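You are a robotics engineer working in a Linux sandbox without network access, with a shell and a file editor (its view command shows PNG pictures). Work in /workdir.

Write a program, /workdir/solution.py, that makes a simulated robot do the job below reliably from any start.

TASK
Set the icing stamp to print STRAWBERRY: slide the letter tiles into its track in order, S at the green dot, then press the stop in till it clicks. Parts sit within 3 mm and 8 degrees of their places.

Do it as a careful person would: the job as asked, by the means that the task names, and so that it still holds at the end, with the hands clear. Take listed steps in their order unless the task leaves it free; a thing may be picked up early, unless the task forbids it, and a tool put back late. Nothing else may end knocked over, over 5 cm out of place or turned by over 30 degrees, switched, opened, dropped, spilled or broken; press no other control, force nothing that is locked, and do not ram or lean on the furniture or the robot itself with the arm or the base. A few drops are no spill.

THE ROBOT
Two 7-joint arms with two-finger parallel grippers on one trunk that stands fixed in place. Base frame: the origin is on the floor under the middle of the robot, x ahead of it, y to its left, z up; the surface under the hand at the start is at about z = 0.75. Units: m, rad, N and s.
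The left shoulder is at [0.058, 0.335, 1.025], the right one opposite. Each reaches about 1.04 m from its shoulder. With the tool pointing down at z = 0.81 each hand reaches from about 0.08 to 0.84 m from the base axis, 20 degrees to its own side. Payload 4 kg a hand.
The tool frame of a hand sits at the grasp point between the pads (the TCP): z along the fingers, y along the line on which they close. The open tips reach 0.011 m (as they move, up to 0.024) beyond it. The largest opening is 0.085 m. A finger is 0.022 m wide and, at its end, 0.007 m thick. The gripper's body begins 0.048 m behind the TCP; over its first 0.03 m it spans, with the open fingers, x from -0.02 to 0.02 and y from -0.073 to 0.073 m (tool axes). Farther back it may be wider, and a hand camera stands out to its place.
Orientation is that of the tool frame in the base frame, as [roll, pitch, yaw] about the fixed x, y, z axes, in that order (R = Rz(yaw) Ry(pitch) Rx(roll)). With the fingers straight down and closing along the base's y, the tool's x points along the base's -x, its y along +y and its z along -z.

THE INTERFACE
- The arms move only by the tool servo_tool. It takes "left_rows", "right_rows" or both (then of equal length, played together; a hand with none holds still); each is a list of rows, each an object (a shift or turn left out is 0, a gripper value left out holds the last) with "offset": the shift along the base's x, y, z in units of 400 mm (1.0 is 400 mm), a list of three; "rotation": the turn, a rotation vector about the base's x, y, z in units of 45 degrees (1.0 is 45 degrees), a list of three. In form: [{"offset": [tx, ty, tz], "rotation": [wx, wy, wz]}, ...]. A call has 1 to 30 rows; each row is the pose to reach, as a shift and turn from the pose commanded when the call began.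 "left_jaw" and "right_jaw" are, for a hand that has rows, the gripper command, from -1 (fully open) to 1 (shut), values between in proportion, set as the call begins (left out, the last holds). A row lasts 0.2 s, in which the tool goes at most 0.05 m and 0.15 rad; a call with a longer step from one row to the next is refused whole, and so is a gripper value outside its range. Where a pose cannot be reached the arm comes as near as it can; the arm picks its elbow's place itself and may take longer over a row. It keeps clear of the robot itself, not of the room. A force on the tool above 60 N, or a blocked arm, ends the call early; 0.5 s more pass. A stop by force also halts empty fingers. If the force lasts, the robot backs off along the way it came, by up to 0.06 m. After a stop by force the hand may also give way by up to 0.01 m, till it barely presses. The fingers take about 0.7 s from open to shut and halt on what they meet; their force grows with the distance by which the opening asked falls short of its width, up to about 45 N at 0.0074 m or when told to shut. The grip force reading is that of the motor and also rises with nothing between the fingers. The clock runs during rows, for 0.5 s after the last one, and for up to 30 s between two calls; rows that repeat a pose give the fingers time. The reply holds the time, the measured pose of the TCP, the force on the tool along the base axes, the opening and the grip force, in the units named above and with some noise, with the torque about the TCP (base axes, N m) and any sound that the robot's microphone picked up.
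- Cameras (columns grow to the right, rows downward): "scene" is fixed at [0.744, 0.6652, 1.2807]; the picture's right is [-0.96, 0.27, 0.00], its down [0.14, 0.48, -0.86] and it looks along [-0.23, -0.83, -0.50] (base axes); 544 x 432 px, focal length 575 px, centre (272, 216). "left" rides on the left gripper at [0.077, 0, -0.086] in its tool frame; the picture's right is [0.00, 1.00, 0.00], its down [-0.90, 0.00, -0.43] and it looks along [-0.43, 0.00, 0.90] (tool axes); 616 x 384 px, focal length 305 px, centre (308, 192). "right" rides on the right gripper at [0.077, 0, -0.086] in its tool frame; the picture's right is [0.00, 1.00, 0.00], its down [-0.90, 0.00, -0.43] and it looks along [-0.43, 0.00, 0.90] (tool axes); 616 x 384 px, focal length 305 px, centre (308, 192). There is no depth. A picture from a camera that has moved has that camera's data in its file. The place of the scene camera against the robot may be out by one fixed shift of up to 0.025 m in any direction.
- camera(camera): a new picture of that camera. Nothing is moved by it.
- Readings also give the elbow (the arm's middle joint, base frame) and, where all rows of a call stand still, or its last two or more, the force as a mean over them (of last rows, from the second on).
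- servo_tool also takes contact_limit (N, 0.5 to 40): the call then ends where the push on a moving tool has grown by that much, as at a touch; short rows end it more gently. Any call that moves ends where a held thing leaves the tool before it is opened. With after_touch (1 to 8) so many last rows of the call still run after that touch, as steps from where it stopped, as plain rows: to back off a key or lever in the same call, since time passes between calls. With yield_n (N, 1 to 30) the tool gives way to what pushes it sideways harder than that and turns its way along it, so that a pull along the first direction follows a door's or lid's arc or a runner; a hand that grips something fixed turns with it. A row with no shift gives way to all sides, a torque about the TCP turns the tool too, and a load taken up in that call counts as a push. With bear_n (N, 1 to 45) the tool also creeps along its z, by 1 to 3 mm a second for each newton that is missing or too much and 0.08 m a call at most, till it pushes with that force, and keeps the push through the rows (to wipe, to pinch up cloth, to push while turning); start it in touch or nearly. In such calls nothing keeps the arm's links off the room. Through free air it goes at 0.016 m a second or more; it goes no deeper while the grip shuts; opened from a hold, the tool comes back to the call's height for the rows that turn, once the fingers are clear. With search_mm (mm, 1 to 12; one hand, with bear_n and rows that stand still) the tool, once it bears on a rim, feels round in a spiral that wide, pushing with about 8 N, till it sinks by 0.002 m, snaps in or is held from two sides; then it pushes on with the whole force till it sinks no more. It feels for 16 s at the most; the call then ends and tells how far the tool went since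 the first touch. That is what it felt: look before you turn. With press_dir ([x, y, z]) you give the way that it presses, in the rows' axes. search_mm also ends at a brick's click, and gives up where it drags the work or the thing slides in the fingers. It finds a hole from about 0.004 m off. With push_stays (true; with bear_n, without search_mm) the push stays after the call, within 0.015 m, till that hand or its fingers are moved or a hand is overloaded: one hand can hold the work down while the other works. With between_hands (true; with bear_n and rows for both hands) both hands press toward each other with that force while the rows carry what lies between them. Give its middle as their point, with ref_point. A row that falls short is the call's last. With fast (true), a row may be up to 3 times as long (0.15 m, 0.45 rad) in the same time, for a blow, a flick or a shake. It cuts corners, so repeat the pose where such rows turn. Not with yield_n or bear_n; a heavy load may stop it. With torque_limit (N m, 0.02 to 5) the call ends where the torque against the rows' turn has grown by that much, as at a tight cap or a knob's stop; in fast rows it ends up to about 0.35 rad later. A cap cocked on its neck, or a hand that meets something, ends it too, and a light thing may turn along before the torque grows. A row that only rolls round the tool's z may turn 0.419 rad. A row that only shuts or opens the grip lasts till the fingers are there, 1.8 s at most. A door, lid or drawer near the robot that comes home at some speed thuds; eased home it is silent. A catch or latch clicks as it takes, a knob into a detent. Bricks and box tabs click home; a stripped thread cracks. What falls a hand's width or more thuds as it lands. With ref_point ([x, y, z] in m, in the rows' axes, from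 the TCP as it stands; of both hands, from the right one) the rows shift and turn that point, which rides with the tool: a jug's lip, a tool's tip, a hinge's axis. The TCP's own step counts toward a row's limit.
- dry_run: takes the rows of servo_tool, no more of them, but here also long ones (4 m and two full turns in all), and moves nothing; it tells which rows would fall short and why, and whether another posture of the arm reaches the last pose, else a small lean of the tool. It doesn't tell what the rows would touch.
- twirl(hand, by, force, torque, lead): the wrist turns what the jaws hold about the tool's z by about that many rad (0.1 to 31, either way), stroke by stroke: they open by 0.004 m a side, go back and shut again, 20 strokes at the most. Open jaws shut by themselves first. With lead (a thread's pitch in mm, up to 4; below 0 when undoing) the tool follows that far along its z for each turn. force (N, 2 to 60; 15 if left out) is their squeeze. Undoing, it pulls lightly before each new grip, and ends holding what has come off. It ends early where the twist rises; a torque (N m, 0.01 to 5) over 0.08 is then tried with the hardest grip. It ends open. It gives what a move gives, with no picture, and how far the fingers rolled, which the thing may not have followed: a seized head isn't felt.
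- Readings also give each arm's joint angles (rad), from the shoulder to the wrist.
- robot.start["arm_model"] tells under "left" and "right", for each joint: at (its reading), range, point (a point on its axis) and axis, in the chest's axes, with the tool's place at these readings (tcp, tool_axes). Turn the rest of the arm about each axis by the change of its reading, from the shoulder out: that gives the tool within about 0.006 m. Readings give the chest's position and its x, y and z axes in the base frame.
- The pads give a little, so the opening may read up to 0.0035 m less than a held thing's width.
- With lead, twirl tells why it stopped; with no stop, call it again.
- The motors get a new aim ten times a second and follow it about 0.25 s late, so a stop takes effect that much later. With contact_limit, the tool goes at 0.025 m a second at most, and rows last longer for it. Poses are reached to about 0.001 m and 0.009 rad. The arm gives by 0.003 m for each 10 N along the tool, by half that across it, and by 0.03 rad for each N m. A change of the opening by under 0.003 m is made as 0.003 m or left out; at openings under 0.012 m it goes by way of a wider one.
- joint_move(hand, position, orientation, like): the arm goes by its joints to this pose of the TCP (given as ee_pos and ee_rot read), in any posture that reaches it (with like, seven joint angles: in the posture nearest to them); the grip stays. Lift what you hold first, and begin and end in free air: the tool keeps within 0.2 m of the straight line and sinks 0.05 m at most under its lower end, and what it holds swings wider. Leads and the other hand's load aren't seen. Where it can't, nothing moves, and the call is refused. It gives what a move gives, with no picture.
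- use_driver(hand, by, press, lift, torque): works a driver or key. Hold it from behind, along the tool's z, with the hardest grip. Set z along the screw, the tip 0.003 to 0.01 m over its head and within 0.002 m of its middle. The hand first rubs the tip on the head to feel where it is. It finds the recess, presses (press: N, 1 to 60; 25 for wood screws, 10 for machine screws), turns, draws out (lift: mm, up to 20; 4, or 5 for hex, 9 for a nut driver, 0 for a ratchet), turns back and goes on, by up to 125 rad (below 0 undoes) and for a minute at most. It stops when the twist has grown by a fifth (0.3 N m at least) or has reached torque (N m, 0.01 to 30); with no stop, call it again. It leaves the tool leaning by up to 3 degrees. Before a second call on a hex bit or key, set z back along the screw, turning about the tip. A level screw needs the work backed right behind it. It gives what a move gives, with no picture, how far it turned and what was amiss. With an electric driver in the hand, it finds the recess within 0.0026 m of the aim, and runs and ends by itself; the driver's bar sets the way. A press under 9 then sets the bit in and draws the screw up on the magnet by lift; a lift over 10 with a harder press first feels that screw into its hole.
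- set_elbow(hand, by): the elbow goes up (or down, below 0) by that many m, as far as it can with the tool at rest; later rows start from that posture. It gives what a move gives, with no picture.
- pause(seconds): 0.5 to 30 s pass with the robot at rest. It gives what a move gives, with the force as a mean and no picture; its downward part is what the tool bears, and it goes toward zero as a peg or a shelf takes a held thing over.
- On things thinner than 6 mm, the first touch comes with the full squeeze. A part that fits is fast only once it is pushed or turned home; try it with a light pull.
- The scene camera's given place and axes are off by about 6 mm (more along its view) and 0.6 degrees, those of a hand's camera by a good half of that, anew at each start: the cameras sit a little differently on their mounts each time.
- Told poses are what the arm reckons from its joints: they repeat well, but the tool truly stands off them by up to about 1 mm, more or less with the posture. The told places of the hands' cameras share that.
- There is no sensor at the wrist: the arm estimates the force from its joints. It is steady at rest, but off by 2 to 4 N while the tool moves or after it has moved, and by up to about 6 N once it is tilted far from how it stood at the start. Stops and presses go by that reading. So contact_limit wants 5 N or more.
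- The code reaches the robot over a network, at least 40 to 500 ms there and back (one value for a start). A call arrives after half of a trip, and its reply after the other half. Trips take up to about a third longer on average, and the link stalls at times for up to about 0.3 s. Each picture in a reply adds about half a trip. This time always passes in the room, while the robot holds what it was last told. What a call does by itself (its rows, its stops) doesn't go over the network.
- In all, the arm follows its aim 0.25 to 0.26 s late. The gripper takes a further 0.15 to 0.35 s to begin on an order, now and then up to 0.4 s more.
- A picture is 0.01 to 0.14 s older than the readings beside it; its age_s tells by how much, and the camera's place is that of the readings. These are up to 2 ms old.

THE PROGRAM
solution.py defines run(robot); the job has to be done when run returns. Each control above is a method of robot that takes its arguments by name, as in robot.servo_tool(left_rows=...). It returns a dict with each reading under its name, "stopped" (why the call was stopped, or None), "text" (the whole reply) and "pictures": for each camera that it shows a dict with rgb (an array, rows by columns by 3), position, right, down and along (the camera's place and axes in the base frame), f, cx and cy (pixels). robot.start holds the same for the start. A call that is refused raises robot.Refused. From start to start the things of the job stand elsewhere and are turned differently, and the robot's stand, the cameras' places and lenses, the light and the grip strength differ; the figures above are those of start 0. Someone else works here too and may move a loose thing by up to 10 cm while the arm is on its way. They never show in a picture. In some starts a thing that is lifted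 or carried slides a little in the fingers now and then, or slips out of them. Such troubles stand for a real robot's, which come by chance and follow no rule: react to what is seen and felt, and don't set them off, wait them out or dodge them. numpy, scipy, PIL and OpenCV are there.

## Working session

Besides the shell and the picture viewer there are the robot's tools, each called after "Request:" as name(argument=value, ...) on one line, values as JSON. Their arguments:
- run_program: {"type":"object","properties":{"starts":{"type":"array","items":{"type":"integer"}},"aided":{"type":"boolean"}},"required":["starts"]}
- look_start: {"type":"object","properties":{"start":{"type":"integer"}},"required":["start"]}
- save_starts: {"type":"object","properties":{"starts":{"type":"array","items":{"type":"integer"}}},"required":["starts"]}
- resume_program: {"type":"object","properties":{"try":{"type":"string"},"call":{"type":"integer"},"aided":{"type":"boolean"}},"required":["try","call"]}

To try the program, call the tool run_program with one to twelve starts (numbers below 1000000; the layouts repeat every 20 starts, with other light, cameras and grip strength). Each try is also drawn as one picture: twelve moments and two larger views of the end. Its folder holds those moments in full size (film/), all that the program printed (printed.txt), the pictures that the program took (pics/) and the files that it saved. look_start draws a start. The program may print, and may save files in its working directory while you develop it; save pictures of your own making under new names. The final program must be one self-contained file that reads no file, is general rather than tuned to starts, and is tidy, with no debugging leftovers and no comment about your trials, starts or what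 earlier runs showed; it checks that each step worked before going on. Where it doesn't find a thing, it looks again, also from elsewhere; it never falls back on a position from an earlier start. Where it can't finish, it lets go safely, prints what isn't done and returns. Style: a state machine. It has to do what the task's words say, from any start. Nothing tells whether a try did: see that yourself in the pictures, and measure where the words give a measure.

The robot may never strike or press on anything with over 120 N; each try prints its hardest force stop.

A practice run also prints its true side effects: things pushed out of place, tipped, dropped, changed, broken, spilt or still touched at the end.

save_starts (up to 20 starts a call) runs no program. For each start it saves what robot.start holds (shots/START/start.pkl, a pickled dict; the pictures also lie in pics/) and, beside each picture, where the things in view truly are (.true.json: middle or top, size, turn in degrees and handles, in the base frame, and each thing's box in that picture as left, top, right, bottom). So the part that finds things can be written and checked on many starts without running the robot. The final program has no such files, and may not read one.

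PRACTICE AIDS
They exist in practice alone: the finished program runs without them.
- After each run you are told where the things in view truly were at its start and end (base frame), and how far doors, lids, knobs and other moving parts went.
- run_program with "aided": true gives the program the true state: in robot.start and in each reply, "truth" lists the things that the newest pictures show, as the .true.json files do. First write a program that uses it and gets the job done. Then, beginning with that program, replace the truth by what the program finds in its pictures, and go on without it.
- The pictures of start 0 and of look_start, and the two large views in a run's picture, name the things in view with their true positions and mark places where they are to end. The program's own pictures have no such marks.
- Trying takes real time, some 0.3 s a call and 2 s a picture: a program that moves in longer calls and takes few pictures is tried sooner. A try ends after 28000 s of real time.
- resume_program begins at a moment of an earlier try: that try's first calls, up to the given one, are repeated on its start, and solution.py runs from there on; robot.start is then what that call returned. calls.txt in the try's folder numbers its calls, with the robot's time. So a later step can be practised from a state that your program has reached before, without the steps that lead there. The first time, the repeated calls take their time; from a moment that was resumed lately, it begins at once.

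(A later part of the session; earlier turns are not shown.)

```bash
cd /workdir; ls; ls runs dev; wc -l dev/p*.py; cat dev/mk.sh; cat dev/dbg.py
```

```text
dev
pics
runs
shots
solution.py
start0
survey.py
dev:
aided.py
base.py
cal004.npy
cal1.py
dbg.py
geo.py
glyphs.py
ld.py
meanglyph.pkl
meanink.pkl
mk.sh
mont.py
mounts.pkl
p1_head.py
p2_vis.py
p3_arm.py
p4_plan.py
p5_job.py
t1.py
t2.py
t3.py
t4.py
t5.py
t6.py
t7.py
tri.py

runs:
002_start1
003_start0
004_start2
005_start0
006_start0
007_start0
008_start1
008_start12
008_start19
008_start4
008_start5
008_start6
009_start4
010_start12
010_start4
  145 dev/p1_head.py
  327 dev/p2_vis.py
  172 dev/p3_arm.py
  134 dev/p4_plan.py
  501 dev/p5_job.py
 1279 total
#!/bin/bash
# mk.sh [extra files]: debug build;  mk.sh final: final build
cd /workdir
if [ "$1" = final ]; then cat dev/p[1-5]_*.py | python3 -c "
import sys,re
s=sys.stdin.read(); s=re.sub(r'\n    def debug\(self, \*a\):\n        pass\n','',s); s=re.sub(r'\n *self\.debug\(.*','',s); sys.stdout.write(s)" > solution.py
else cat dev/p[1-5]_*.py dev/dbg.py "$@" > solution.py; fi
python3 -c "import ast;ast.parse(open('solution.py').read())"; wc -l solution.py


import pickle, time, traceback
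np.set_printoptions(precision=2, suppress=True, linewidth=200)
LOG = []; TRACE = []
def _t(job): return max(h.reply['clock'] for h in job.hands)
def _dbg(self, *a): TRACE.append(f"{_t(self):6.1f}   " + ' '.join(str(round(x, 2) if isinstance(x, float) else x) for x in a).replace('array', ''))
Job.debug = _dbg
def _picture(self):
    r = self.robot.camera(camera=self.side); r['side'] = self.side; r['state'] = {k: v for k, v in self.reply.items() if k not in ('truth', 'text', 'pictures', 'arm_model')}
    r['tag'] = JOB.statename; r['mount'] = self.mount; r['stamp'] = JOB.planner and (JOB.stamp.place, JOB.stamp.yaw); TRACE.append(f"{_t(JOB):6.1f}   pic {len(LOG)}"); LOG.append(r)
    return View(r["pictures"][self.side], self.reading("width"), self.mount)
Hand.picture = _picture
def _wrap(name):
    f = getattr(Job, name)
    def g(self):
        self.statename = name; x = ''
        if name == 'grip':
            p = self.plan; x = f"{self.part.name} {self.part.lie} {self.part.place[:2]*1000} yaw {np.degrees(self.part.yaw):.0f} {p.grip.hand.side} h {p.grip.heading:.2f} t {p.grip.tilt:.2f} cost {p.grip.cost:.1f}/{p.cost:.1f}" + (f" -> {p.release.tip[:2]} h {p.release.heading:.2f} c {p.release.cost:.1f}" if p.release else '')
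        TRACE.append(f"{_t(self):6.1f} {name} {x}")
        try: return f(self)
        except Setback as e:
            TRACE.append(f"{_t(self):6.1f} SETBACK {e} at {self.hand.tip*1000} " + str(self.planner and self.stamp.to_local(self.hand.tip)*1000) + f" j={self.hand.reading('joint angles')} stopped={self.hand.reply['stopped']}"); raise
    setattr(Job, name, g)
for n in [n for n in 'survey read_track choose search inspect grip put_down insert_tile check_row insert_stop press finish recover give_up clear_stamp check_stamp'.split() if hasattr(Job, n)]: _wrap(n)
def run(robot):
    global JOB
    JOB = Job(robot)
    try: (globals().get('scenario') or Job.run)(JOB)
    except Exception: print(traceback.format_exc())
    finally:
        print('clock', _t(JOB), 'pics', len(LOG))
        TRACE.append(str([h.mount*1000 for h in JOB.hands]))
        open('trace.txt', 'w').write('\n'.join(TRACE)); pickle.dump({'log': LOG}, open('log.pkl', 'wb'))
```

```bash
cd /workdir; cat dev/p1_head.py dev/p2_vis.py
```

```text
"""Set the icing stamp to print STRAWBERRY, and lock the row with the end stop.

The hand cameras find the stamp, the letter tiles and the stop. Each tile is
gripped the right way round (by way of a free spot on the table where the arm
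cannot do that at once), lowered into the open end of the track and slid under
the rails. Then the row is pushed home and the stop is pressed in till it clicks.

Units: m, rad, N. Places are in the base frame unless a name says otherwise.
"""
import math
from dataclasses import dataclass

import cv2
import numpy as np
from scipy import ndimage
from scipy.optimize import least_squares
from scipy.spatial.transform import Rotation

WORD = "STRAWBERRY"
MM = 0.001
TABLE = 0.75
UP = np.array([0.0, 0.0, 1.0])
QUARTER = np.pi / 2


# ---------------------------------------------------------------- geometry

def wrap(angle, period=2 * np.pi):
    return (angle + period / 2) % period - period / 2


def yawed(angle):
    c, s = math.cos(angle), math.sin(angle)
    return np.array([[c, -s, 0], [s, c, 0], [0, 0, 1]])


def pitched(angle):
    c, s = math.cos(angle), math.sin(angle)
    return np.array([[c, 0, s], [0, 1, 0], [-s, 0, c]])


def rolled(angle):
    c, s = math.cos(angle), math.sin(angle)
    return np.array([[1, 0, 0], [0, c, -s], [0, s, c]])


def direction(angle):
    return np.array([np.cos(angle), np.sin(angle), 0.0])


def over(place, height):
    """The point at this height above the table, over the place."""
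    return np.array([place[0], place[1], TABLE + height])


def distance(a, b):
    return math.hypot(a[0] - b[0], a[1] - b[1])


def box(xs, ys, zs):
    """The corners of a box whose sides are given in mm."""
    return np.array([(x, y, z) for x in xs for y in ys for z in zs]) * MM


def rounded_box(half_x, half_y, height, radius):
    """The corners of a box on z = 0 with its edges taken off, sides in mm."""
    cut = 0.6 * radius
    xs, ys = [(-half_x + c, half_x - c) for c in (0, cut)], [(-half_y + c, half_y - c) for c in (0, cut)]
    zs = [(c, height - c) for c in (0, cut)]
    return np.vstack([box(xs[0], ys[1], zs[1]), box(xs[1], ys[0], zs[1]), box(xs[1], ys[1], zs[0])])


def laid(solids, rotation):
    """Convex solids turned over and laid on z = 0, with their middle above the origin."""
    turned = [corners @ rotation.T for corners in solids]
    low, high = np.vstack(turned).min(0), np.vstack(turned).max(0)
    return [corners - [*(low + high)[:2] / 2, low[2]] for corners in turned]


# The stamp: x runs along the track to the green dot, z up from the table.
STAMP = [rounded_box(127, 22, 18, 3),
         box((-124, 124), (-18.4, 18.4), (18, 29.5)),
         box((107.5, 124), (-18.4, 18.4), (18, 35))]
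DOT = np.array([115.5, 0, 35]) * MM
FLOOR = 20 * MM          # height of the track's floor
POCKET = -106.5 * MM     # middle of the open end, where parts go in and the stop sits
FIRST_PLACE = 99 * MM    # middle of the tile at the dot
PITCH = 20 * MM

# A tile: x runs along the track, y to the top of its letter.
TILE = [box((-10, 10), (-9, 9), (4, 23)), box((-10, 10), (-13, 13), (0, 4))]
RELIEF = box((-5, 5), (-6, 6), (23, 25))
LETTER_HEIGHT = 24.2 * MM
STOP = [rounded_box(13, 13, 21, 1.5)]

# The ways in which a part can lie. A fallen one gets nearer to upright when its +x end is raised.
SHAPES = {
    ("tile", "upright"): TILE,
    ("tile", "on its side"): laid(TILE + [RELIEF], pitched(QUARTER)),
    ("tile", "on its back"): laid(TILE + [RELIEF], pitched(np.radians(102)) @ yawed(QUARTER)),
    ("tile", "upside down"): laid(TILE + [RELIEF], pitched(np.pi) @ yawed(QUARTER)),
    ("stop", "upright"): STOP,
    ("stop", "on its side"): laid(STOP, pitched(QUARTER)),
}

# The strokes of the letters as they read in print, in mm; on the tiles they are mirrored.
STROKES = {
    "S": [[(4.0, 4.8), (2.7, 6.2), (-2.5, 6.2), (-4.6, 4.0), (-3.6, 1.3), (3.6, -1.3), (4.6, -4.0),
           (2.5, -6.2), (-2.7, -6.2), (-4.0, -4.8)]],
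    "T": [[(-5.3, 6.2), (5.3, 6.2)], [(0, 6.2), (0, -6.2)]],
    "R": [[(-4.9, -6.2), (-4.9, 6.2), (1.3, 6.2), (3.9, 5.2), (4.9, 3.1), (3.9, 1.0), (1.5, 0), (-4.9, 0)],
          [(0.5, 0), (4.9, -6.2)]],
    "A": [[(-5.4, -6.2), (0, 6.2), (5.4, -6.2)], [(-3.6, -2.2), (3.6, -2.2)]],
    "W": [[(-6.7, 6.2), (-3.3, -6.2), (0, 3.6), (3.3, -6.2), (6.7, 6.2)]],
    "B": [[(-4.8, 0.4), (1.2, 0.4), (3.3, 1.7), (3.8, 3.3), (2.9, 5.2), (0.5, 6.2), (-4.8, 6.2), (-4.8, -6.2),
           (1.2, -6.2), (4.0, -5.2), (4.8, -3.0), (3.7, -0.6), (1.2, 0.4)]],
    "E": [[(4.8, 6.2), (-4.8, 6.2), (-4.8, -6.2), (4.8, -6.2)], [(-4.8, 0), (3.1, 0)]],
    "Y": [[(-5.3, 6.2), (0, 0), (5.3, 6.2)], [(0, 0), (0, -6.2)]],
}


@dataclass(eq=False)
class Thing:
    """A thing as seen: its name, how it lies, its place at its foot and its turn."""
    name: str
    place: np.ndarray
    yaw: float
    score: float = 0.0
    lie: str = "upright"

    @property
    def solids(self):
        """Its shape, as convex solids in its own frame."""
        return STAMP if self.name == "stamp" else SHAPES["stop" if self.name == "stop" else "tile", self.lie]

    def to_base(self, points):
        return np.asarray(points) @ yawed(self.yaw).T + self.place

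    def to_local(self, points):
        return (np.asarray(points) - self.place) @ yawed(self.yaw)

    def moved(self, x, y, turn):
        """A copy, shifted along its own axes and turned."""
        return Thing(self.name, self.to_base([x, y, 0]), self.yaw + turn, self.score, self.lie)


# ---------------------------------------------------------------- pictures

HALO = 0.8  # pixels by which blur makes things look larger


class View:
    """A picture of a hand camera that looks straight down."""

    def __init__(self, picture, opening, mount):
        self.rgb = picture["rgb"].astype(np.float32)
        self.focal, self.centre = picture["f"], np.array([picture["cx"], picture["cy"]])
        self.told_place = np.array(picture["position"])
        self.told_axes = Rotation.from_matrix(np.array([picture[k] for k in ("right", "down", "along")]).T)
        self.set_mount(mount)
        rows, columns = np.indices(self.rgb.shape[:2])
        across, down = (columns - self.centre[0]) / self.focal, (rows - self.centre[1]) / self.focal
        self.past_fingers = down < 0.06 + 0.6 * np.maximum(abs(across) - 0.085 - 4.1 * opening, 0)
        self.ink = self.rgb[..., 0] - self.rgb[..., 1]
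        smooth = cv2.GaussianBlur(self.rgb, (0, 0), 0.7)
        red, green, blue = smooth.transpose(2, 0, 1)
        self.redness = (red - 2 * green + blue) / (red + green + blue + 40)
        self.greenness = (green - np.maximum(red, blue)) / (green + 20)
        self.solid = self._not_table(smooth, across, down)
        self.red = cv2.morphologyEx(np.uint8(self.redness > 0.1), cv2.MORPH_OPEN, np.ones((7, 7))) > 0
        self.gaps = {"solid": gap_to_outline(self.solid), "red": gap_to_outline(self.red)}

    def _not_table(self, smooth, across, down):
        """Where the picture differs from the smoothly shaded colour of the table."""
        logs = np.log(smooth + 12)
        tones = np.dstack([logs.mean(2), logs[..., 0] - logs[..., 2], logs[..., 1] - logs[..., ::2].mean(2)])
        terms = np.dstack([np.ones_like(across), across, down, across ** 2, down ** 2, across * down])
        samples, sample_terms = (a[::6, ::6][self.past_fingers[::6, ::6]] for a in (tones, terms))
        tolerance = np.array([0.2, 0.08, 0.05])
        trials = samples[::25]
        alike = (abs(samples[None] - trials[:, None]) < tolerance).all(2)
        table = alike[np.argmax(alike.sum(1) * np.exp(-3 * trials[:, 1]))]
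        for _ in range(4):
            fit = np.linalg.solve(sample_terms[table].T @ sample_terms[table] + np.diag([0, 1, 1, 1, 1, 1]),
                                  sample_terms[table].T @ samples[table])
            table = (abs(samples - sample_terms @ fit) < 0.7 * tolerance).all(1)
        light, warmth, green = (tones - terms @ fit).transpose(2, 0, 1)
        self.light = light
        solid = (abs(light) > 0.45) | (warmth + 0.15 * abs(light) > 0.17) | (abs(green) > 0.15)
        solid = cv2.morphologyEx(solid.astype(np.uint8), cv2.MORPH_OPEN, np.ones((3, 3))) > 0
        gaps, _ = ndimage.label(~solid)
        return solid | (np.bincount(gaps.ravel()) < 400)[gaps]

    def set_mount(self, mount):
        """Correct the camera's told pose by a shift and a turn in its own axes."""
        self.place = self.told_place + self.told_axes.apply(mount[:3])
        self.axes = (self.told_axes * Rotation.from_rotvec(mount[3:])).as_matrix()

    def project(self, points):
        seen = (np.asarray(points) - self.place) @ self.axes
        return self.centre + self.focal * seen[..., :2] / seen[..., 2:]

    def on_level(self, pixel, height):
        """The point at this height above the table that the pixel shows."""
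        ray = self.axes @ np.append((np.asarray(pixel) - self.centre) / self.focal, 1)
        return self.place + ray * (TABLE + height - self.place[2]) / ray[2]

    def pixel_size(self, height):
        return (self.place[2] - TABLE - height) / self.focal

    def shows(self, points):
        return sample(self.past_fingers, self.project(points), outside=0) > 0.99

    def covered_by(self, things, margin=3):
        """The pixels that these things hide, with a margin."""
        mask = np.zeros(self.solid.shape, np.uint8)
        for thing in things:
            for corners in thing.solids:
                cv2.fillConvexPoly(mask, cv2.convexHull(np.int32(self.project(thing.to_base(corners)).round())), 1)
        return cv2.dilate(mask, np.ones((2 * margin + 1,) * 2)) > 0

    def blobs(self, mask, height, least_area, most_area):
        """The middles of the mask's patches whose area, in square mm, is within these bounds."""
        _, _, stats, middles = cv2.connectedComponentsWithStats(mask.astype(np.uint8))
        areas = stats[1:, cv2.CC_STAT_AREA] * (self.pixel_size(height) / MM) ** 2
        return [self.on_level(m, height) for m in middles[1:][(areas > least_area) & (areas < most_area)]]


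def sample(image, pixels, outside=0.0):
    """The image's values at these pixels, interpolated."""
    pixels = np.asarray(pixels)
    where = pixels.reshape(-1, 2).T[::-1]
    return ndimage.map_coordinates(image, where, np.float32, order=1, cval=outside).reshape(pixels.shape[:-1])


def gap_to_outline(mask):
    """Each pixel's distance from the mask's outline, negative inside."""
    inside, outside = (cv2.distanceTransform(np.uint8(m), cv2.DIST_L2, 0).clip(0, 99) for m in (mask, ~mask))
    return cv2.GaussianBlur(np.where(mask, 0.5 - inside, outside - 0.5), (0, 0), 0.7)


def normalised(patches):
    patches = patches - patches.mean(-1, keepdims=True)
    return patches / (np.linalg.norm(patches, axis=-1, keepdims=True) + 1e-9)


class LetterReader:
    """Finds the letters on top of upright tiles by matching drawn ones."""
    STEP = 0.1 * MM
    TURNS = np.radians(np.arange(0, 360, 6))

    def __init__(self):
        grid = np.array([(x, y, 0) for x in np.arange(-9, 9.1, 0.5) for y in np.arange(-9, 9.1, 0.5)]) * MM
        self.face = grid[(abs(grid[:, 0]) < 8.6 * MM) & (abs(grid[:, 1]) < 8.1 * MM)]
        self.disc = grid[np.linalg.norm(grid, axis=1) < 9.1 * MM]
        self.models, self.middles, turned = {}, {}, []
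        for name, strokes in STROKES.items():
            drawing = np.zeros((301, 301), np.float32)
            for stroke in strokes:
                cv2.polylines(drawing, [np.int32(np.round(self._pixels(np.multiply(stroke, [-MM, MM]))))],
                              False, 1.0, 19)
            drawing = cv2.GaussianBlur(drawing, (0, 0), 6)
            self.middles[name] = np.append((np.array(ndimage.center_of_mass(drawing))[::-1] - 150) * self.STEP, 0)
            slope_y, slope_x = np.gradient(drawing, self.STEP)
            ink, dx, dy = (sample(a, self._pixels(self.face)) for a in (drawing, slope_x, slope_y))
            model = np.stack([ink, dx, dy, dy * self.face[:, 0] - dx * self.face[:, 1], np.ones_like(ink)], 1)
            self.models[name] = normalised(ink), np.linalg.pinv(model)
            turned.append([sample(drawing, self._pixels(self.disc @ yawed(turn) + self.middles[name]))
                           for turn in self.TURNS])
        self.turned = normalised(np.array(turned))

    def _pixels(self, points):
        return points[..., :2] / self.STEP + 150

    def refine(self, view, tile):
        """The tile moved to where its letter fits the picture best, with the likeness as its score."""
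        ink, solver = self.models[tile.name]
        for _ in range(10):
            patch = sample(view.ink, view.project(tile.to_base(self.face + UP * LETTER_HEIGHT)))
            gain, *steps, _ = solver @ patch
            steps = np.clip(-np.array(steps) / max(gain, 1e-3), [-MM, -MM, -0.1], [MM, MM, 0.1])
            tile = tile.moved(*steps)
        tile.score = float(normalised(patch) @ ink)
        return tile

    def read(self, view, base=0.0):
        """The upright tiles in the picture that stand at this height above the table."""
        height = base + LETTER_HEIGHT
        red = np.clip(view.redness - 0.02, 0, None) * view.solid
        spread = 4 * MM / view.pixel_size(height)
        blurred = cv2.GaussianBlur(red, (0, 0), spread)
        peaks = (blurred == ndimage.maximum_filter(blurred, int(2 * spread))) & (blurred > 0.002) & view.past_fingers
        tiles = []
        for pixel in np.argwhere(peaks)[np.argsort(-blurred[peaks])][:60, ::-1]:
            middle = view.on_level(pixel, height)
            for _ in range(3):
                middle = middle + np.average(self.disc, 0, sample(red, view.project(self.disc + middle)) + 1e-6)
            if view.shows(self.disc[::7] + middle).all() and all(distance(middle, t.place) > 12 * MM for t in tiles):
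                best = best_of(self._guesses(view, middle, base))
                if best and best.score > 0.8:
                    tiles.append(best)
        return tiles

    def _guesses(self, view, middle, base):
        likeness = self.turned @ normalised(sample(view.ink, view.project(self.disc + middle)))
        likeness *= likeness == ndimage.maximum_filter1d(likeness, 11, mode="wrap")
        for index, turn in zip(*np.unravel_index(np.argsort(-likeness, None)[:8], likeness.shape)):
            if likeness[index, turn] > 0.4:
                name, yaw = list(STROKES)[index], self.TURNS[turn]
                yield self.refine(view, Thing(name, over(middle - yawed(yaw) @ self.middles[name], base), yaw))


def outline(view, thing):
    """Points of the thing, in its own frame, on its outline in the picture, and the outline's normals."""
    solids = thing.solids
    pixels = [view.project(thing.to_base(corners)) for corners in solids]
    hulls = [cv2.convexHull(p.astype(np.float32), returnPoints=False)[:, 0] for p in pixels]
    sides = [np.roll(p[hull], -1, 0) - p[hull] for p, hull in zip(pixels, hulls)]
    outward = [side[:, ::-1] * [1, -1] / (np.linalg.norm(side, axis=1, keepdims=True) + 1e-9) for side in sides]
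    points, normals = [], []
    for index, (corners, hull) in enumerate(zip(solids, hulls)):
        ends = np.append(0, np.cumsum(np.linalg.norm(sides[index], axis=1)))
        along = np.arange(0.5, ends[-1], 2.0)
        edge = np.searchsorted(ends, along) - 1
        share = ((along - ends[edge]) / np.diff(ends)[edge])[:, None]
        on_edge = corners[hull[edge]] * (1 - share) + corners[np.roll(hull, -1)[edge]] * share
        beside = view.project(thing.to_base(on_edge)) + 0.2 * outward[index][edge]
        bare = np.ones(len(edge), bool)
        for other in set(range(len(solids))) - {index}:
            bare &= ((beside[:, None] - pixels[other][hulls[other]]) * outward[other]).sum(2).max(1) > 0
        points.append(on_edge[bare])
        normals.append(outward[index][edge[bare]])
    return np.vstack(points), np.vstack(normals)


def fit_outline(views, thing, mask="solid", reaches=(10, 8, 6, 4, 3, 2, 2, 2)):
    """The thing moved to where its outline fits the pictures; its score is the share that fits."""
    nudges = np.diag([MM, MM, 0.01])
    halo = HALO
    for reach in reaches:
        slopes, gaps, facing = [], [], []
        for view in views:
            points, normals = outline(view, thing)
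            shown = view.shows(thing.to_base(points))
            points, normals = points[shown], normals[shown]
            pixels = view.project(thing.to_base(points))
            inner, gap, outer = (sample(view.gaps[mask], pixels + (halo + k) * normals, 99) for k in (-1.5, 0, 1.5))
            shifts = [view.project(thing.moved(*nudge).to_base(points)) - pixels for nudge in nudges]
            slopes.append(np.stack([(shift * normals).sum(1) for shift in shifts + [normals]], 1))
            gaps.append(gap)
            facing.append(outer - inner > 1.8)
        slopes, gaps, facing = np.vstack(slopes), np.concatenate(gaps), np.concatenate(facing)
        weighted = slopes.T * facing * np.clip(1 - (gaps / reach) ** 2, 0, 1) ** 2
        step = np.linalg.solve(weighted @ slopes + np.diag([0.5, 0.5, 0.5, 5 * reach ** 2]), -weighted @ gaps)
        thing, halo = thing.moved(*nudges @ step[:3]), np.clip(halo + step[3], -0.3, 2)
    thing.score = float(np.sum(facing & (abs(gaps) < 1.5)) / max(len(gaps), 30))
    return thing


def best_of(things):
    return max(things, key=lambda thing: thing.score, default=None)


def fit_stamp(views, guess):
    """The stamp near the guess. Its long sides fit at any shift along it, so several are tried."""
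    return best_of(fit_outline(views, guess.moved(shift * MM, 0, 0)) for shift in (0, -8, 8, -16, 16))


def find_stamp(views):
    """The stamp, found from its green dot, or None."""
    inner = np.array([(x, y, 25) for x in range(-115, 120, 10) for y in (-14, 14)]) * MM
    outer = inner * [1, 2.4, 0.5]
    found = []
    for view in views:
        for dot in view.blobs((view.greenness > 0.15) & view.past_fingers, DOT[2], 15, 200):
            guesses = [Thing("stamp", dot - yawed(yaw) @ DOT, yaw) for yaw in np.radians(np.arange(0, 360, 2))]
            spots = np.array([guess.to_base(np.stack([inner, outer])) for guess in guesses])
            filled = sum((2 * sample(v.solid, v.project(spots)) - 1) * v.shows(spots) for v in views).sum(2)
            found.append(fit_outline(views, guesses[np.argmax(filled[:, 0] - filled[:, 1])]))
    stamp = found and fit_stamp(views, best_of(found))
    return stamp if stamp and stamp.score > 0.6 else None


def find_stops(view):
    """The red blocks in the picture that have the shape of the stop, standing on the table."""
    stops = []
    for middle in view.blobs(view.red, 15 * MM, 250, 1700):
        if view.shows(middle + box((-15, 15), (-15, 15), (0,))).all():
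            stops.append(best_of(fit_outline([view], Thing("stop", over(middle, 0), yaw, lie=lie))
                                 for lie in ("upright", "on its side") for yaw in np.radians(range(0, 180, 30))))
    return [stop for stop in stops if stop.score > 0.6 and stop.lie == "upright"]


def side_mark(view, tile, side):
    """How much redder than its margins the middle of the tile's side at -y (-1) or +y (1) is."""
    patch = np.array([(x, 9 * side, z) for x in np.arange(-3, 3.1, 0.5) for z in np.arange(12, 20.1, 0.5)]) * MM
    flanks = np.vstack([patch * [0.3, 1, 1] + [x * MM, 0, 0] for x in (-6.5, 6.5)])
    middle, margins = (sample(view.redness, view.project(tile.to_base(p))).mean() for p in (patch, flanks))
    return middle - margins


def front_edge_shift(view, place, heading):
    """How far ahead of this place a held part's foot is, going by its front edge against the table."""
    edge = place + np.array([(13, y, 1) for y in range(-6, 7)]) * MM @ yawed(heading).T
    gap = np.median(sample(view.gaps["solid"], view.project(edge)))
    return -(gap + HALO) * view.pixel_size(place[2] - TABLE)


def find_strays(view, known):
    """Where the picture shows something of a part's size that is none of the known things."""
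    rest = view.solid & ~view.covered_by(known) & view.past_fingers & ((view.light > -0.4) | view.red)
    return view.blobs(cv2.morphologyEx(np.uint8(rest), cv2.MORPH_OPEN, np.ones((5, 5))), 12 * MM, 150, 1700)


def fit_fallen(views, place):
    """The part that lies at this place, from pictures taken from several sides."""
    name = "stop" if sample(views[0].red, views[0].project(place + box((-4, 4), (-4, 4), (0,)))).mean() > 0.5 else "tile"
    guesses = [fit_outline(views, Thing(name, over(place, 0), yaw, lie=lie), reaches=(12, 8, 5, 3))
               for kind, lie in SHAPES if kind == name for yaw in np.radians(range(0, 360, 30))]
    return best_of(fit_outline(views, guess) for guess in sorted(guesses, key=lambda g: -g.score)[:6])


def fit_mount(sightings):
    """The shift and turn of a camera on its mount that bring (view, tile) sightings to agree, or None."""
    groups = []
    for view, tile in sightings:
        group = next((g for g in groups if g[0][0].name == tile.name
                      and distance(g[0][0].place, tile.place) < 18 * MM), None)
        if group is None:
            groups.append(group := [])
        group.append((tile, view, view.project(over(tile.place, LETTER_HEIGHT))))
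    groups = [group for group in groups if len(group) > 1]
    if sum(len(group) - 1 for group in groups) < 6:
        return None

    def misfit(mount):
        for view in {view for view, _ in sightings}:
            view.set_mount(mount)
        places = [np.array([view.on_level(pixel, LETTER_HEIGHT)[:2] for _, view, pixel in group]) for group in groups]
        spread = np.concatenate([(p - p.mean(0)).ravel() for p in places])
        return np.concatenate([spread / (0.3 * MM), mount[:3] / (6 * MM), mount[3:] / 0.01])

    return least_squares(misfit, np.zeros(6), loss="soft_l1", x_scale=MM).x


class TableMap:
    """Which spots of the table were bare when they were last seen, in cells of a millimetre."""
    CORNER, CELLS = np.array([0.15, -0.7]), (950, 1400)

    def __init__(self):
        self.bare = np.zeros(self.CELLS, bool)

    def update(self, view, without=()):
        """Take in a picture, as it would be without the given things."""
        seen = np.uint8(view.past_fingers) * np.where(view.solid & ~view.covered_by(without), 1, 2).astype(np.uint8)
        square = over(view.place, 0) + box((-50, 50), (-50, 50), (0,))
        warp = cv2.getPerspectiveTransform(np.float32(view.project(square)), np.float32(self._cells(square)))
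        cells = cv2.warpPerspective(seen, warp, self.CELLS[::-1], flags=cv2.INTER_NEAREST)
        self.bare = np.where(cells > 0, cells == 2, self.bare)

    def _cells(self, points):
        return ((points[..., :2] - self.CORNER) / MM)[..., ::-1]

    def taken(self, points):
        columns, rows = np.int32(self._cells(points).round()).T
        return ~self.bare[rows.clip(0, self.CELLS[0] - 1), columns.clip(0, self.CELLS[1] - 1)]

    def spots(self, radius):
        """Places on a coarse grid with this much bare table all round."""
        room = cv2.distanceTransform(np.uint8(self.bare), cv2.DIST_L2, 5) * MM
        return [over(self.CORNER + cell * 25 * MM, 0) for cell in np.argwhere(room[::25, ::25] > radius)]
```

```bash
cd /workdir; cat dev/p3_arm.py dev/p4_plan.py
```

```text
# ---------------------------------------------------------------- arms

# A hand's pose is given by the point between its fingertips, its heading (the side that its camera
# is on), its tilt (how far the fingers point that way) and its roll (how far they point to the left).
# The fingers close across the heading.
TILT = np.radians(26)                       # at this tilt the camera looks straight down
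TIP = 23.5 * MM                             # from the TCP to the fingertips
CAMERA = np.array([77, 0, -109.5]) * MM     # from the fingertips, in tool axes
WRIST = 0.333                               # from the fingertips back to the wrist
UPPER_ARM, FOREARM = 0.42, 0.314
FINGER_HALF_WIDTH = 11 * MM


def tool_axes(heading, tilt, roll=0.0):
    return yawed(heading) @ rolled(roll) @ pitched(-tilt) * [1, -1, -1]


def hand_points(opening):
    """Points all over the fingers, the gripper and the camera, from the fingertips in tool axes."""
    half = opening / MM / 2
    fingers = [(x, side * (half + 0.5 + share * (8 + back / 4)), -back) for x in (-11, -5, 0, 5, 11)
               for side in (-1, 1) for share in (0, 0.5, 1) for back in (0, 7, 14, 21, 30)]
    links = [(x, side * (half + y), -back) for x in (-18, 0, 18) for side in (-1, 1) for y in (5, 20, 35)
             for back in (45, 60)]
    body = [(x * (20 if back < 100 else 42), y, -back) for x in (-1, 0, 1) for y in range(-50, 51, 20)
            for back in range(75, 180, 20)]
    return np.vstack([np.array(fingers + links + body) * MM, CAMERA + box((-22, 0, 22), (-25, 0, 25), (-22, 22))])


class Setback(Exception):
    """A step has not worked."""


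class Hand:
    """One arm with its gripper and camera."""

    def __init__(self, robot, side):
        self.robot, self.side, self.reply = robot, side, robot.start
        self.outward = 1 if side == "left" else -1
        self.shoulder = robot.start["chest position"] + np.array([0.058, 0.335 * self.outward, 0])
        self.twist_sign = np.sign(robot.start["arm_model"][side]["axis"][6][2])
        self.mount = np.zeros(6)
        self.load = None       # corners of the held part, from the fingertips in tool axes
        self.unreached = []
        self._aim_at_reading()

    def reading(self, name):
        return self.reply[f"{self.side}_{name}"]

    @property
    def axes(self):
        return Rotation.from_euler("xyz", self.reading("ee_rot")).as_matrix()

    @property
    def tip(self):
        return self.reading("ee_pos") + TIP * self.axes[:, 2]

    def _aim_at_reading(self):
        self.aim_tip, self.aim_axes = self.tip, self.axes

    def angles(self):
        """The heading, tilt and roll last asked for, the heading counted on as the last joint's angle is."""
        axes = self.aim_axes
        wrist = self.aim_tip - WRIST * axes[:, 2] - self.shoulder
        rough = math.atan2(wrist[1], wrist[0]) + self.twist_sign * self.reading("joint angles")[6]
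        heading = rough + wrap(math.atan2(axes[0, 1], -axes[1, 1]) - rough)
        return np.array([heading, math.atan2(axes[2, 0], -axes[2, 2]), math.asin(-axes[2, 1])])

    def strain(self, tip, heading, tilt=TILT):
        """How awkward the pose is for the arm; infinite where it is out of reach."""
        lean = WRIST * math.sin(tilt)
        x, y, z = tip - self.shoulder + (-lean * math.cos(heading), -lean * math.sin(heading), WRIST * math.cos(tilt))
        reach, twist = math.hypot(x, y, z), heading - math.atan2(y, x)
        if not 0.33 < reach < 0.715 or x < 0.1 or abs(twist) > 2.5 or abs(heading) > 2.3:
            return math.inf
        bend = math.acos((UPPER_ARM ** 2 + reach ** 2 - FOREARM ** 2) / (2 * UPPER_ARM * reach))
        if math.acos(z / reach) - bend < 0.3:  # with the upper arm near upright the shoulder would flip over
            return math.inf
        if any(distance(tip, place) < 0.05 and math.hypot(heading - h, tilt - t) < 0.3 for place, h, t in self.unreached):
            return math.inf
        return 0.2 * twist ** 2 + 0.1 * heading ** 2 + 15 * max(abs(reach - 0.52) - 0.14, 0)

    def move(self, tip=None, heading=None, tilt=None, opening=None, roll=0.0, speed=0.2, rest=0, **feel):
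        """Go straight to the pose and rest there for so many rows; with a contact limit, only up to a touch."""
        tip = self.aim_tip if tip is None else np.asarray(tip, float)
        goal = np.array([now if new is None else new for now, new in zip(self.angles(), (heading, tilt, roll))])
        jaw = {} if opening is None else {f"{self.side}_jaw": float(np.clip(1 - opening / 0.0425, -1, 1))}
        arrived = False
        while not arrived:
            start, angles = self.aim_tip, self.angles()
            steps = max(1, math.ceil(np.linalg.norm(tip - start) / (0.2 * speed)),
                        math.ceil(np.linalg.norm(goal - angles) / (0.13 if self.load is None else 0.1)))
            poses = [(start + (tip - start) * k / steps, tool_axes(*angles + (goal - angles) * k / steps))
                     for k in range(1, min(steps, 20) + 1)]
            arrived = len(poses) == steps
            if self._servo(poses + poses[-1:] * rest * arrived, **jaw, **feel):
                return
            if not feel and not self._on_course():
                self.unreached.append((tip, *goal[:2]))
                raise Setback(f"the {self.side} arm has not reached its pose")

    def rise(self, height):
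        """Go straight up till the fingertips are this high above the table, also after a hard push."""
        for _ in range(5):
            missing = TABLE + height - self.tip[2]
            if missing < 3 * MM:
                return
            steps = math.ceil(missing / (0.2 * (0.1 if self.load is None else 0.06)))
            self._servo([(self.aim_tip + UP * missing * k / steps, self.aim_axes) for k in range(1, steps + 1)])
            self._on_course()
        raise Setback(f"the {self.side} hand does not come up")

    def _servo(self, poses, **options):
        """One call of the servo tool. Tells whether a touch ended it."""
        self.reply = self.robot.servo_tool(**{f"{self.side}_rows": [self._row(*pose) for pose in poses]}, **options)
        self.aim_tip, self.aim_axes = poses[-1]
        stopped = self.reply["stopped"] or ""
        if stopped or "bear_n" in options:
            self._aim_at_reading()
        if self.load is not None and (self.reading("width") < 10 * MM or "left the tool" in stopped):
            self.load = None
            raise Setback("it has slipped out of the fingers")
        if stopped and "contact_limit" not in options:
            raise Setback(f"the {self.side} arm was stopped: {stopped}")
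        return bool(stopped)

    def reset_posture(self):
        """If the shoulder has flipped over, go back by the joints to the posture of the start."""
        joints = self.reading("joint angles")
        if joints[1] < 0.05 or abs(joints[0]) > 2.4 or abs(joints[2]) > 2.4:
            like = [*self.robot.start[f"{self.side}_joint angles"][:6], 0]
            self.reply = self.robot.joint_move(hand=self.side, position=self.reading("ee_pos"),
                                               orientation=self.reading("ee_rot"), like=like)
            self._aim_at_reading()
            self.unreached.clear()

    def _row(self, tip, axes):
        shift = tip - self.aim_tip - TIP * (axes[:, 2] - self.aim_axes[:, 2])
        turn = Rotation.from_matrix(axes @ self.aim_axes.T).as_rotvec()
        return {"offset": (shift / 0.4).tolist(), "rotation": (turn / (np.pi / 4)).tolist()}

    def _on_course(self):
        """Compare the pose asked for with the reading, and let no lasting difference build up."""
        shift, turn = self.tip - self.aim_tip, Rotation.from_matrix(self.axes @ self.aim_axes.T).as_rotvec()
        close = np.linalg.norm(shift) < 5 * MM and np.linalg.norm(turn) < 0.04
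        share = 0.2 if close else 1.0
        self.aim_tip = self.aim_tip + share * shift
        self.aim_axes = Rotation.from_rotvec(share * turn).as_matrix() @ self.aim_axes
        return close

    def release(self, opening):
        self.load = None
        self.move(opening=opening, rest=3, contact_limit=30)

    def hang(self, tilt):
        """How far below the fingertips' middle the fingers or their load reach at this tilt."""
        corner = FINGER_HALF_WIDTH * abs(math.sin(tilt))
        return corner if self.load is None else max(corner, -(self.load @ tool_axes(0, tilt)[2]).min())

    def heard_click(self):
        sounds = [line for line in self.reply["text"].lower().splitlines() if "heard" in line]
        return any(word in line for line in sounds for word in ("click", "snap"))

    def picture(self):
        return View(self.robot.camera(camera=self.side)["pictures"][self.side], self.reading("width"), self.mount)


def tip_under_camera(place, height, heading):
    """Where the fingertips are when the camera is at this height over the place."""
    return over(place, height) - tool_axes(heading, TILT) @ CAMERA


# ---------------------------------------------------------------- planning grips

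LOW_THINGS, FULL_STAMP = 27 * MM, 47 * MM           # heights to keep above
RAISE_FROM, RAISE_TO = np.radians(-25), np.radians(60)  # tilts between which a fallen part is stood up
GRIP_AHEAD = 2 * MM
FREE_RADIUS = 37 * MM


@dataclass
class Grip:
    hand: Hand
    tip: np.ndarray
    heading: float
    tilt: float
    opening: float
    cost: float


@dataclass
class Plan:
    """A grip, and where the part is then put down; without a release it goes into the stamp."""
    grip: Grip
    release: Grip = None
    cost: float = 0.0


class Planner:
    """Chooses how to take a part so that it gets a step nearer to the track."""

    def __init__(self, table, stamp, hands):
        self.table, self.stamp, self.points = table, stamp, {}
        pocket = stamp.to_base([POCKET, 0, 40 * MM])
        self.hand, self.side = min(((hand, side) for hand in hands for side in (-1, 1)), key=lambda choice: (
            choice[0].strain(pocket, wrap(stamp.yaw + choice[1] * QUARTER)),
            abs(wrap(stamp.yaw + choice[1] * QUARTER)), distance(pocket, choice[0].shoulder)))

    @property
    def heading(self):
        """The heading of the hand that works at the stamp."""
        return wrap(self.stamp.yaw + self.side * QUARTER)

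    def crowding(self, tip, heading, tilt, opening):
        """A cost that is high where the hand would meet something, and low where it only comes near."""
        key = round(opening / MM)
        if key not in self.points:
            self.points[key] = hand_points(opening)
        points = tip + self.points[key] @ tool_axes(heading, tilt).T
        heights, taken = points[:, 2] - TABLE, self.table.taken(points)
        at_stamp = (abs(self.stamp.to_local(points)[:, :2]) < (0.127, 0.02)).all(1)
        hits = np.sum(taken & (heights < LOW_THINGS) | at_stamp & (heights < FULL_STAMP))
        return 4 * (hits > 0) + 0.5 * hits + 0.01 * np.sum(taken & (heights < 0.13))

    def pose(self, hand, tip, heading, tilt, opening):
        cost = hand.strain(tip, heading, tilt)
        if cost < math.inf:
            cost += self.crowding(tip, heading, tilt, opening) + (hand is not self.hand)
        return Grip(hand, tip, heading, tilt, opening, cost)

    def grips(self, part, hands, turns, tilt=TILT):
        """The reachable grips whose heading is turned so far from the part's x."""
        ahead, height = GRIP_AHEAD, 18.5 * MM if part.name == "stop" else 17.5 * MM
        if part.lie != "upright":
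            ahead, height = (3.2 * MM, 9.5 * MM) if tilt < 0 else (0, 11 * MM)
        grips = []
        for turn in turns:
            heading = wrap(part.yaw + turn)
            corners = part.solids[0] if part.lie == "upright" else np.vstack(part.solids)
            opening = np.ptp(corners @ direction(turn + QUARTER)) + 9 * MM
            tip = part.place + ahead * direction(heading) + height * UP
            grips += [self.pose(hand, tip, heading, tilt, opening) for hand in hands]
        return [grip for grip in grips if grip.cost < math.inf]

    def useful_grips(self, part, hands):
        """The grips from which the part can be put in the track or, if fallen, be stood up."""
        if part.lie != "upright":
            either_end = part.name == "stop" or part.lie == "upside down"
            return self.grips(part, hands, [0, np.pi] if either_end else [0], RAISE_FROM)
        turns = np.arange(4) * QUARTER if part.name == "stop" else [self.side * QUARTER]
        return self.grips(part, [hand for hand in hands if hand is self.hand], turns)

    def spots(self, start):
        """Free places on the table, each with the cost of taking a part there from the start."""
        pocket = self.stamp.to_base([POCKET, 0, 0])
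        return [(spot, 8 * distance(spot, start) + 3 * distance(spot, pocket) + 2 * self.crosses_stamp(start, spot))
                for spot in self.table.spots(FREE_RADIUS) if distance(spot, start) < 0.45]

    def crosses_stamp(self, start, end):
        return (abs(self.stamp.to_local(np.linspace(start, end, 40))[:, :2]) < (0.165, 0.042)).all(1).any()

    def any_release(self, hand, start, tilt):
        """The best way to put a held part down at this tilt, however it is then turned."""
        best = None
        for spot, cost in sorted(self.spots(start), key=lambda spot: spot[1]):
            for heading in np.radians(range(-120, 121, 20)):
                if (best is None or cost < best.cost) and hand.strain(over(spot, 0.06), heading) < math.inf:
                    release = self.pose(hand, over(spot, 15 * MM), heading, tilt, 40 * MM)
                    release.cost += cost
                    best = release if release.cost < (best.cost if best else math.inf) else best
        return best

    def plan(self, part, hands, all_hands):
        """The cheapest plan for the part in which one of these hands takes it, or None."""
        plans = []
        for grip in self.useful_grips(part, hands):
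            if part.lie == "upright":
                plans.append(Plan(grip, None, grip.cost))
            elif release := self.any_release(grip.hand, part.place, RAISE_TO):
                plans.append(Plan(grip, release, grip.cost + 0.3 * release.cost))
        if min((plan.cost for plan in plans), default=math.inf) > 4:
            plans += self.relays(part, hands, all_hands)
        return min(plans, key=lambda plan: plan.cost, default=None)

    def relays(self, part, hands, all_hands):
        """Plans that put the part on a free spot, turned so that a useful grip is possible there."""
        square = np.arange(4) * QUARTER if part.lie == "upright" else [0, np.pi]
        grips = self.grips(part, hands, square)
        for grip in self.grips(part, hands, np.radians(range(10, 360, 20))):
            grip.cost += 4
            grips.append(grip)
        grips = sorted(grips, key=lambda grip: grip.cost)[:6]
        best = Plan(None, None, math.inf)
        for spot, cost in sorted(self.spots(part.place), key=lambda spot: spot[1]) if grips else []:
            for turn in np.radians(range(0, 360, 20)):
                if 2 + cost + grips[0].cost > best.cost:
                    break
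                later = self.useful_grips(Thing(part.name, spot, part.yaw + turn, lie=part.lie), all_hands)
                for grip in grips if later else []:
                    tip = spot + yawed(turn) @ (grip.tip - part.place)
                    release = self.pose(grip.hand, tip, wrap(grip.heading + turn), TILT, grip.opening)
                    total = 2 + cost + grip.cost + release.cost + min(g.cost for g in later)
                    best = Plan(grip, release, total) if total < best.cost else best
        return [best] if best.grip else []
```

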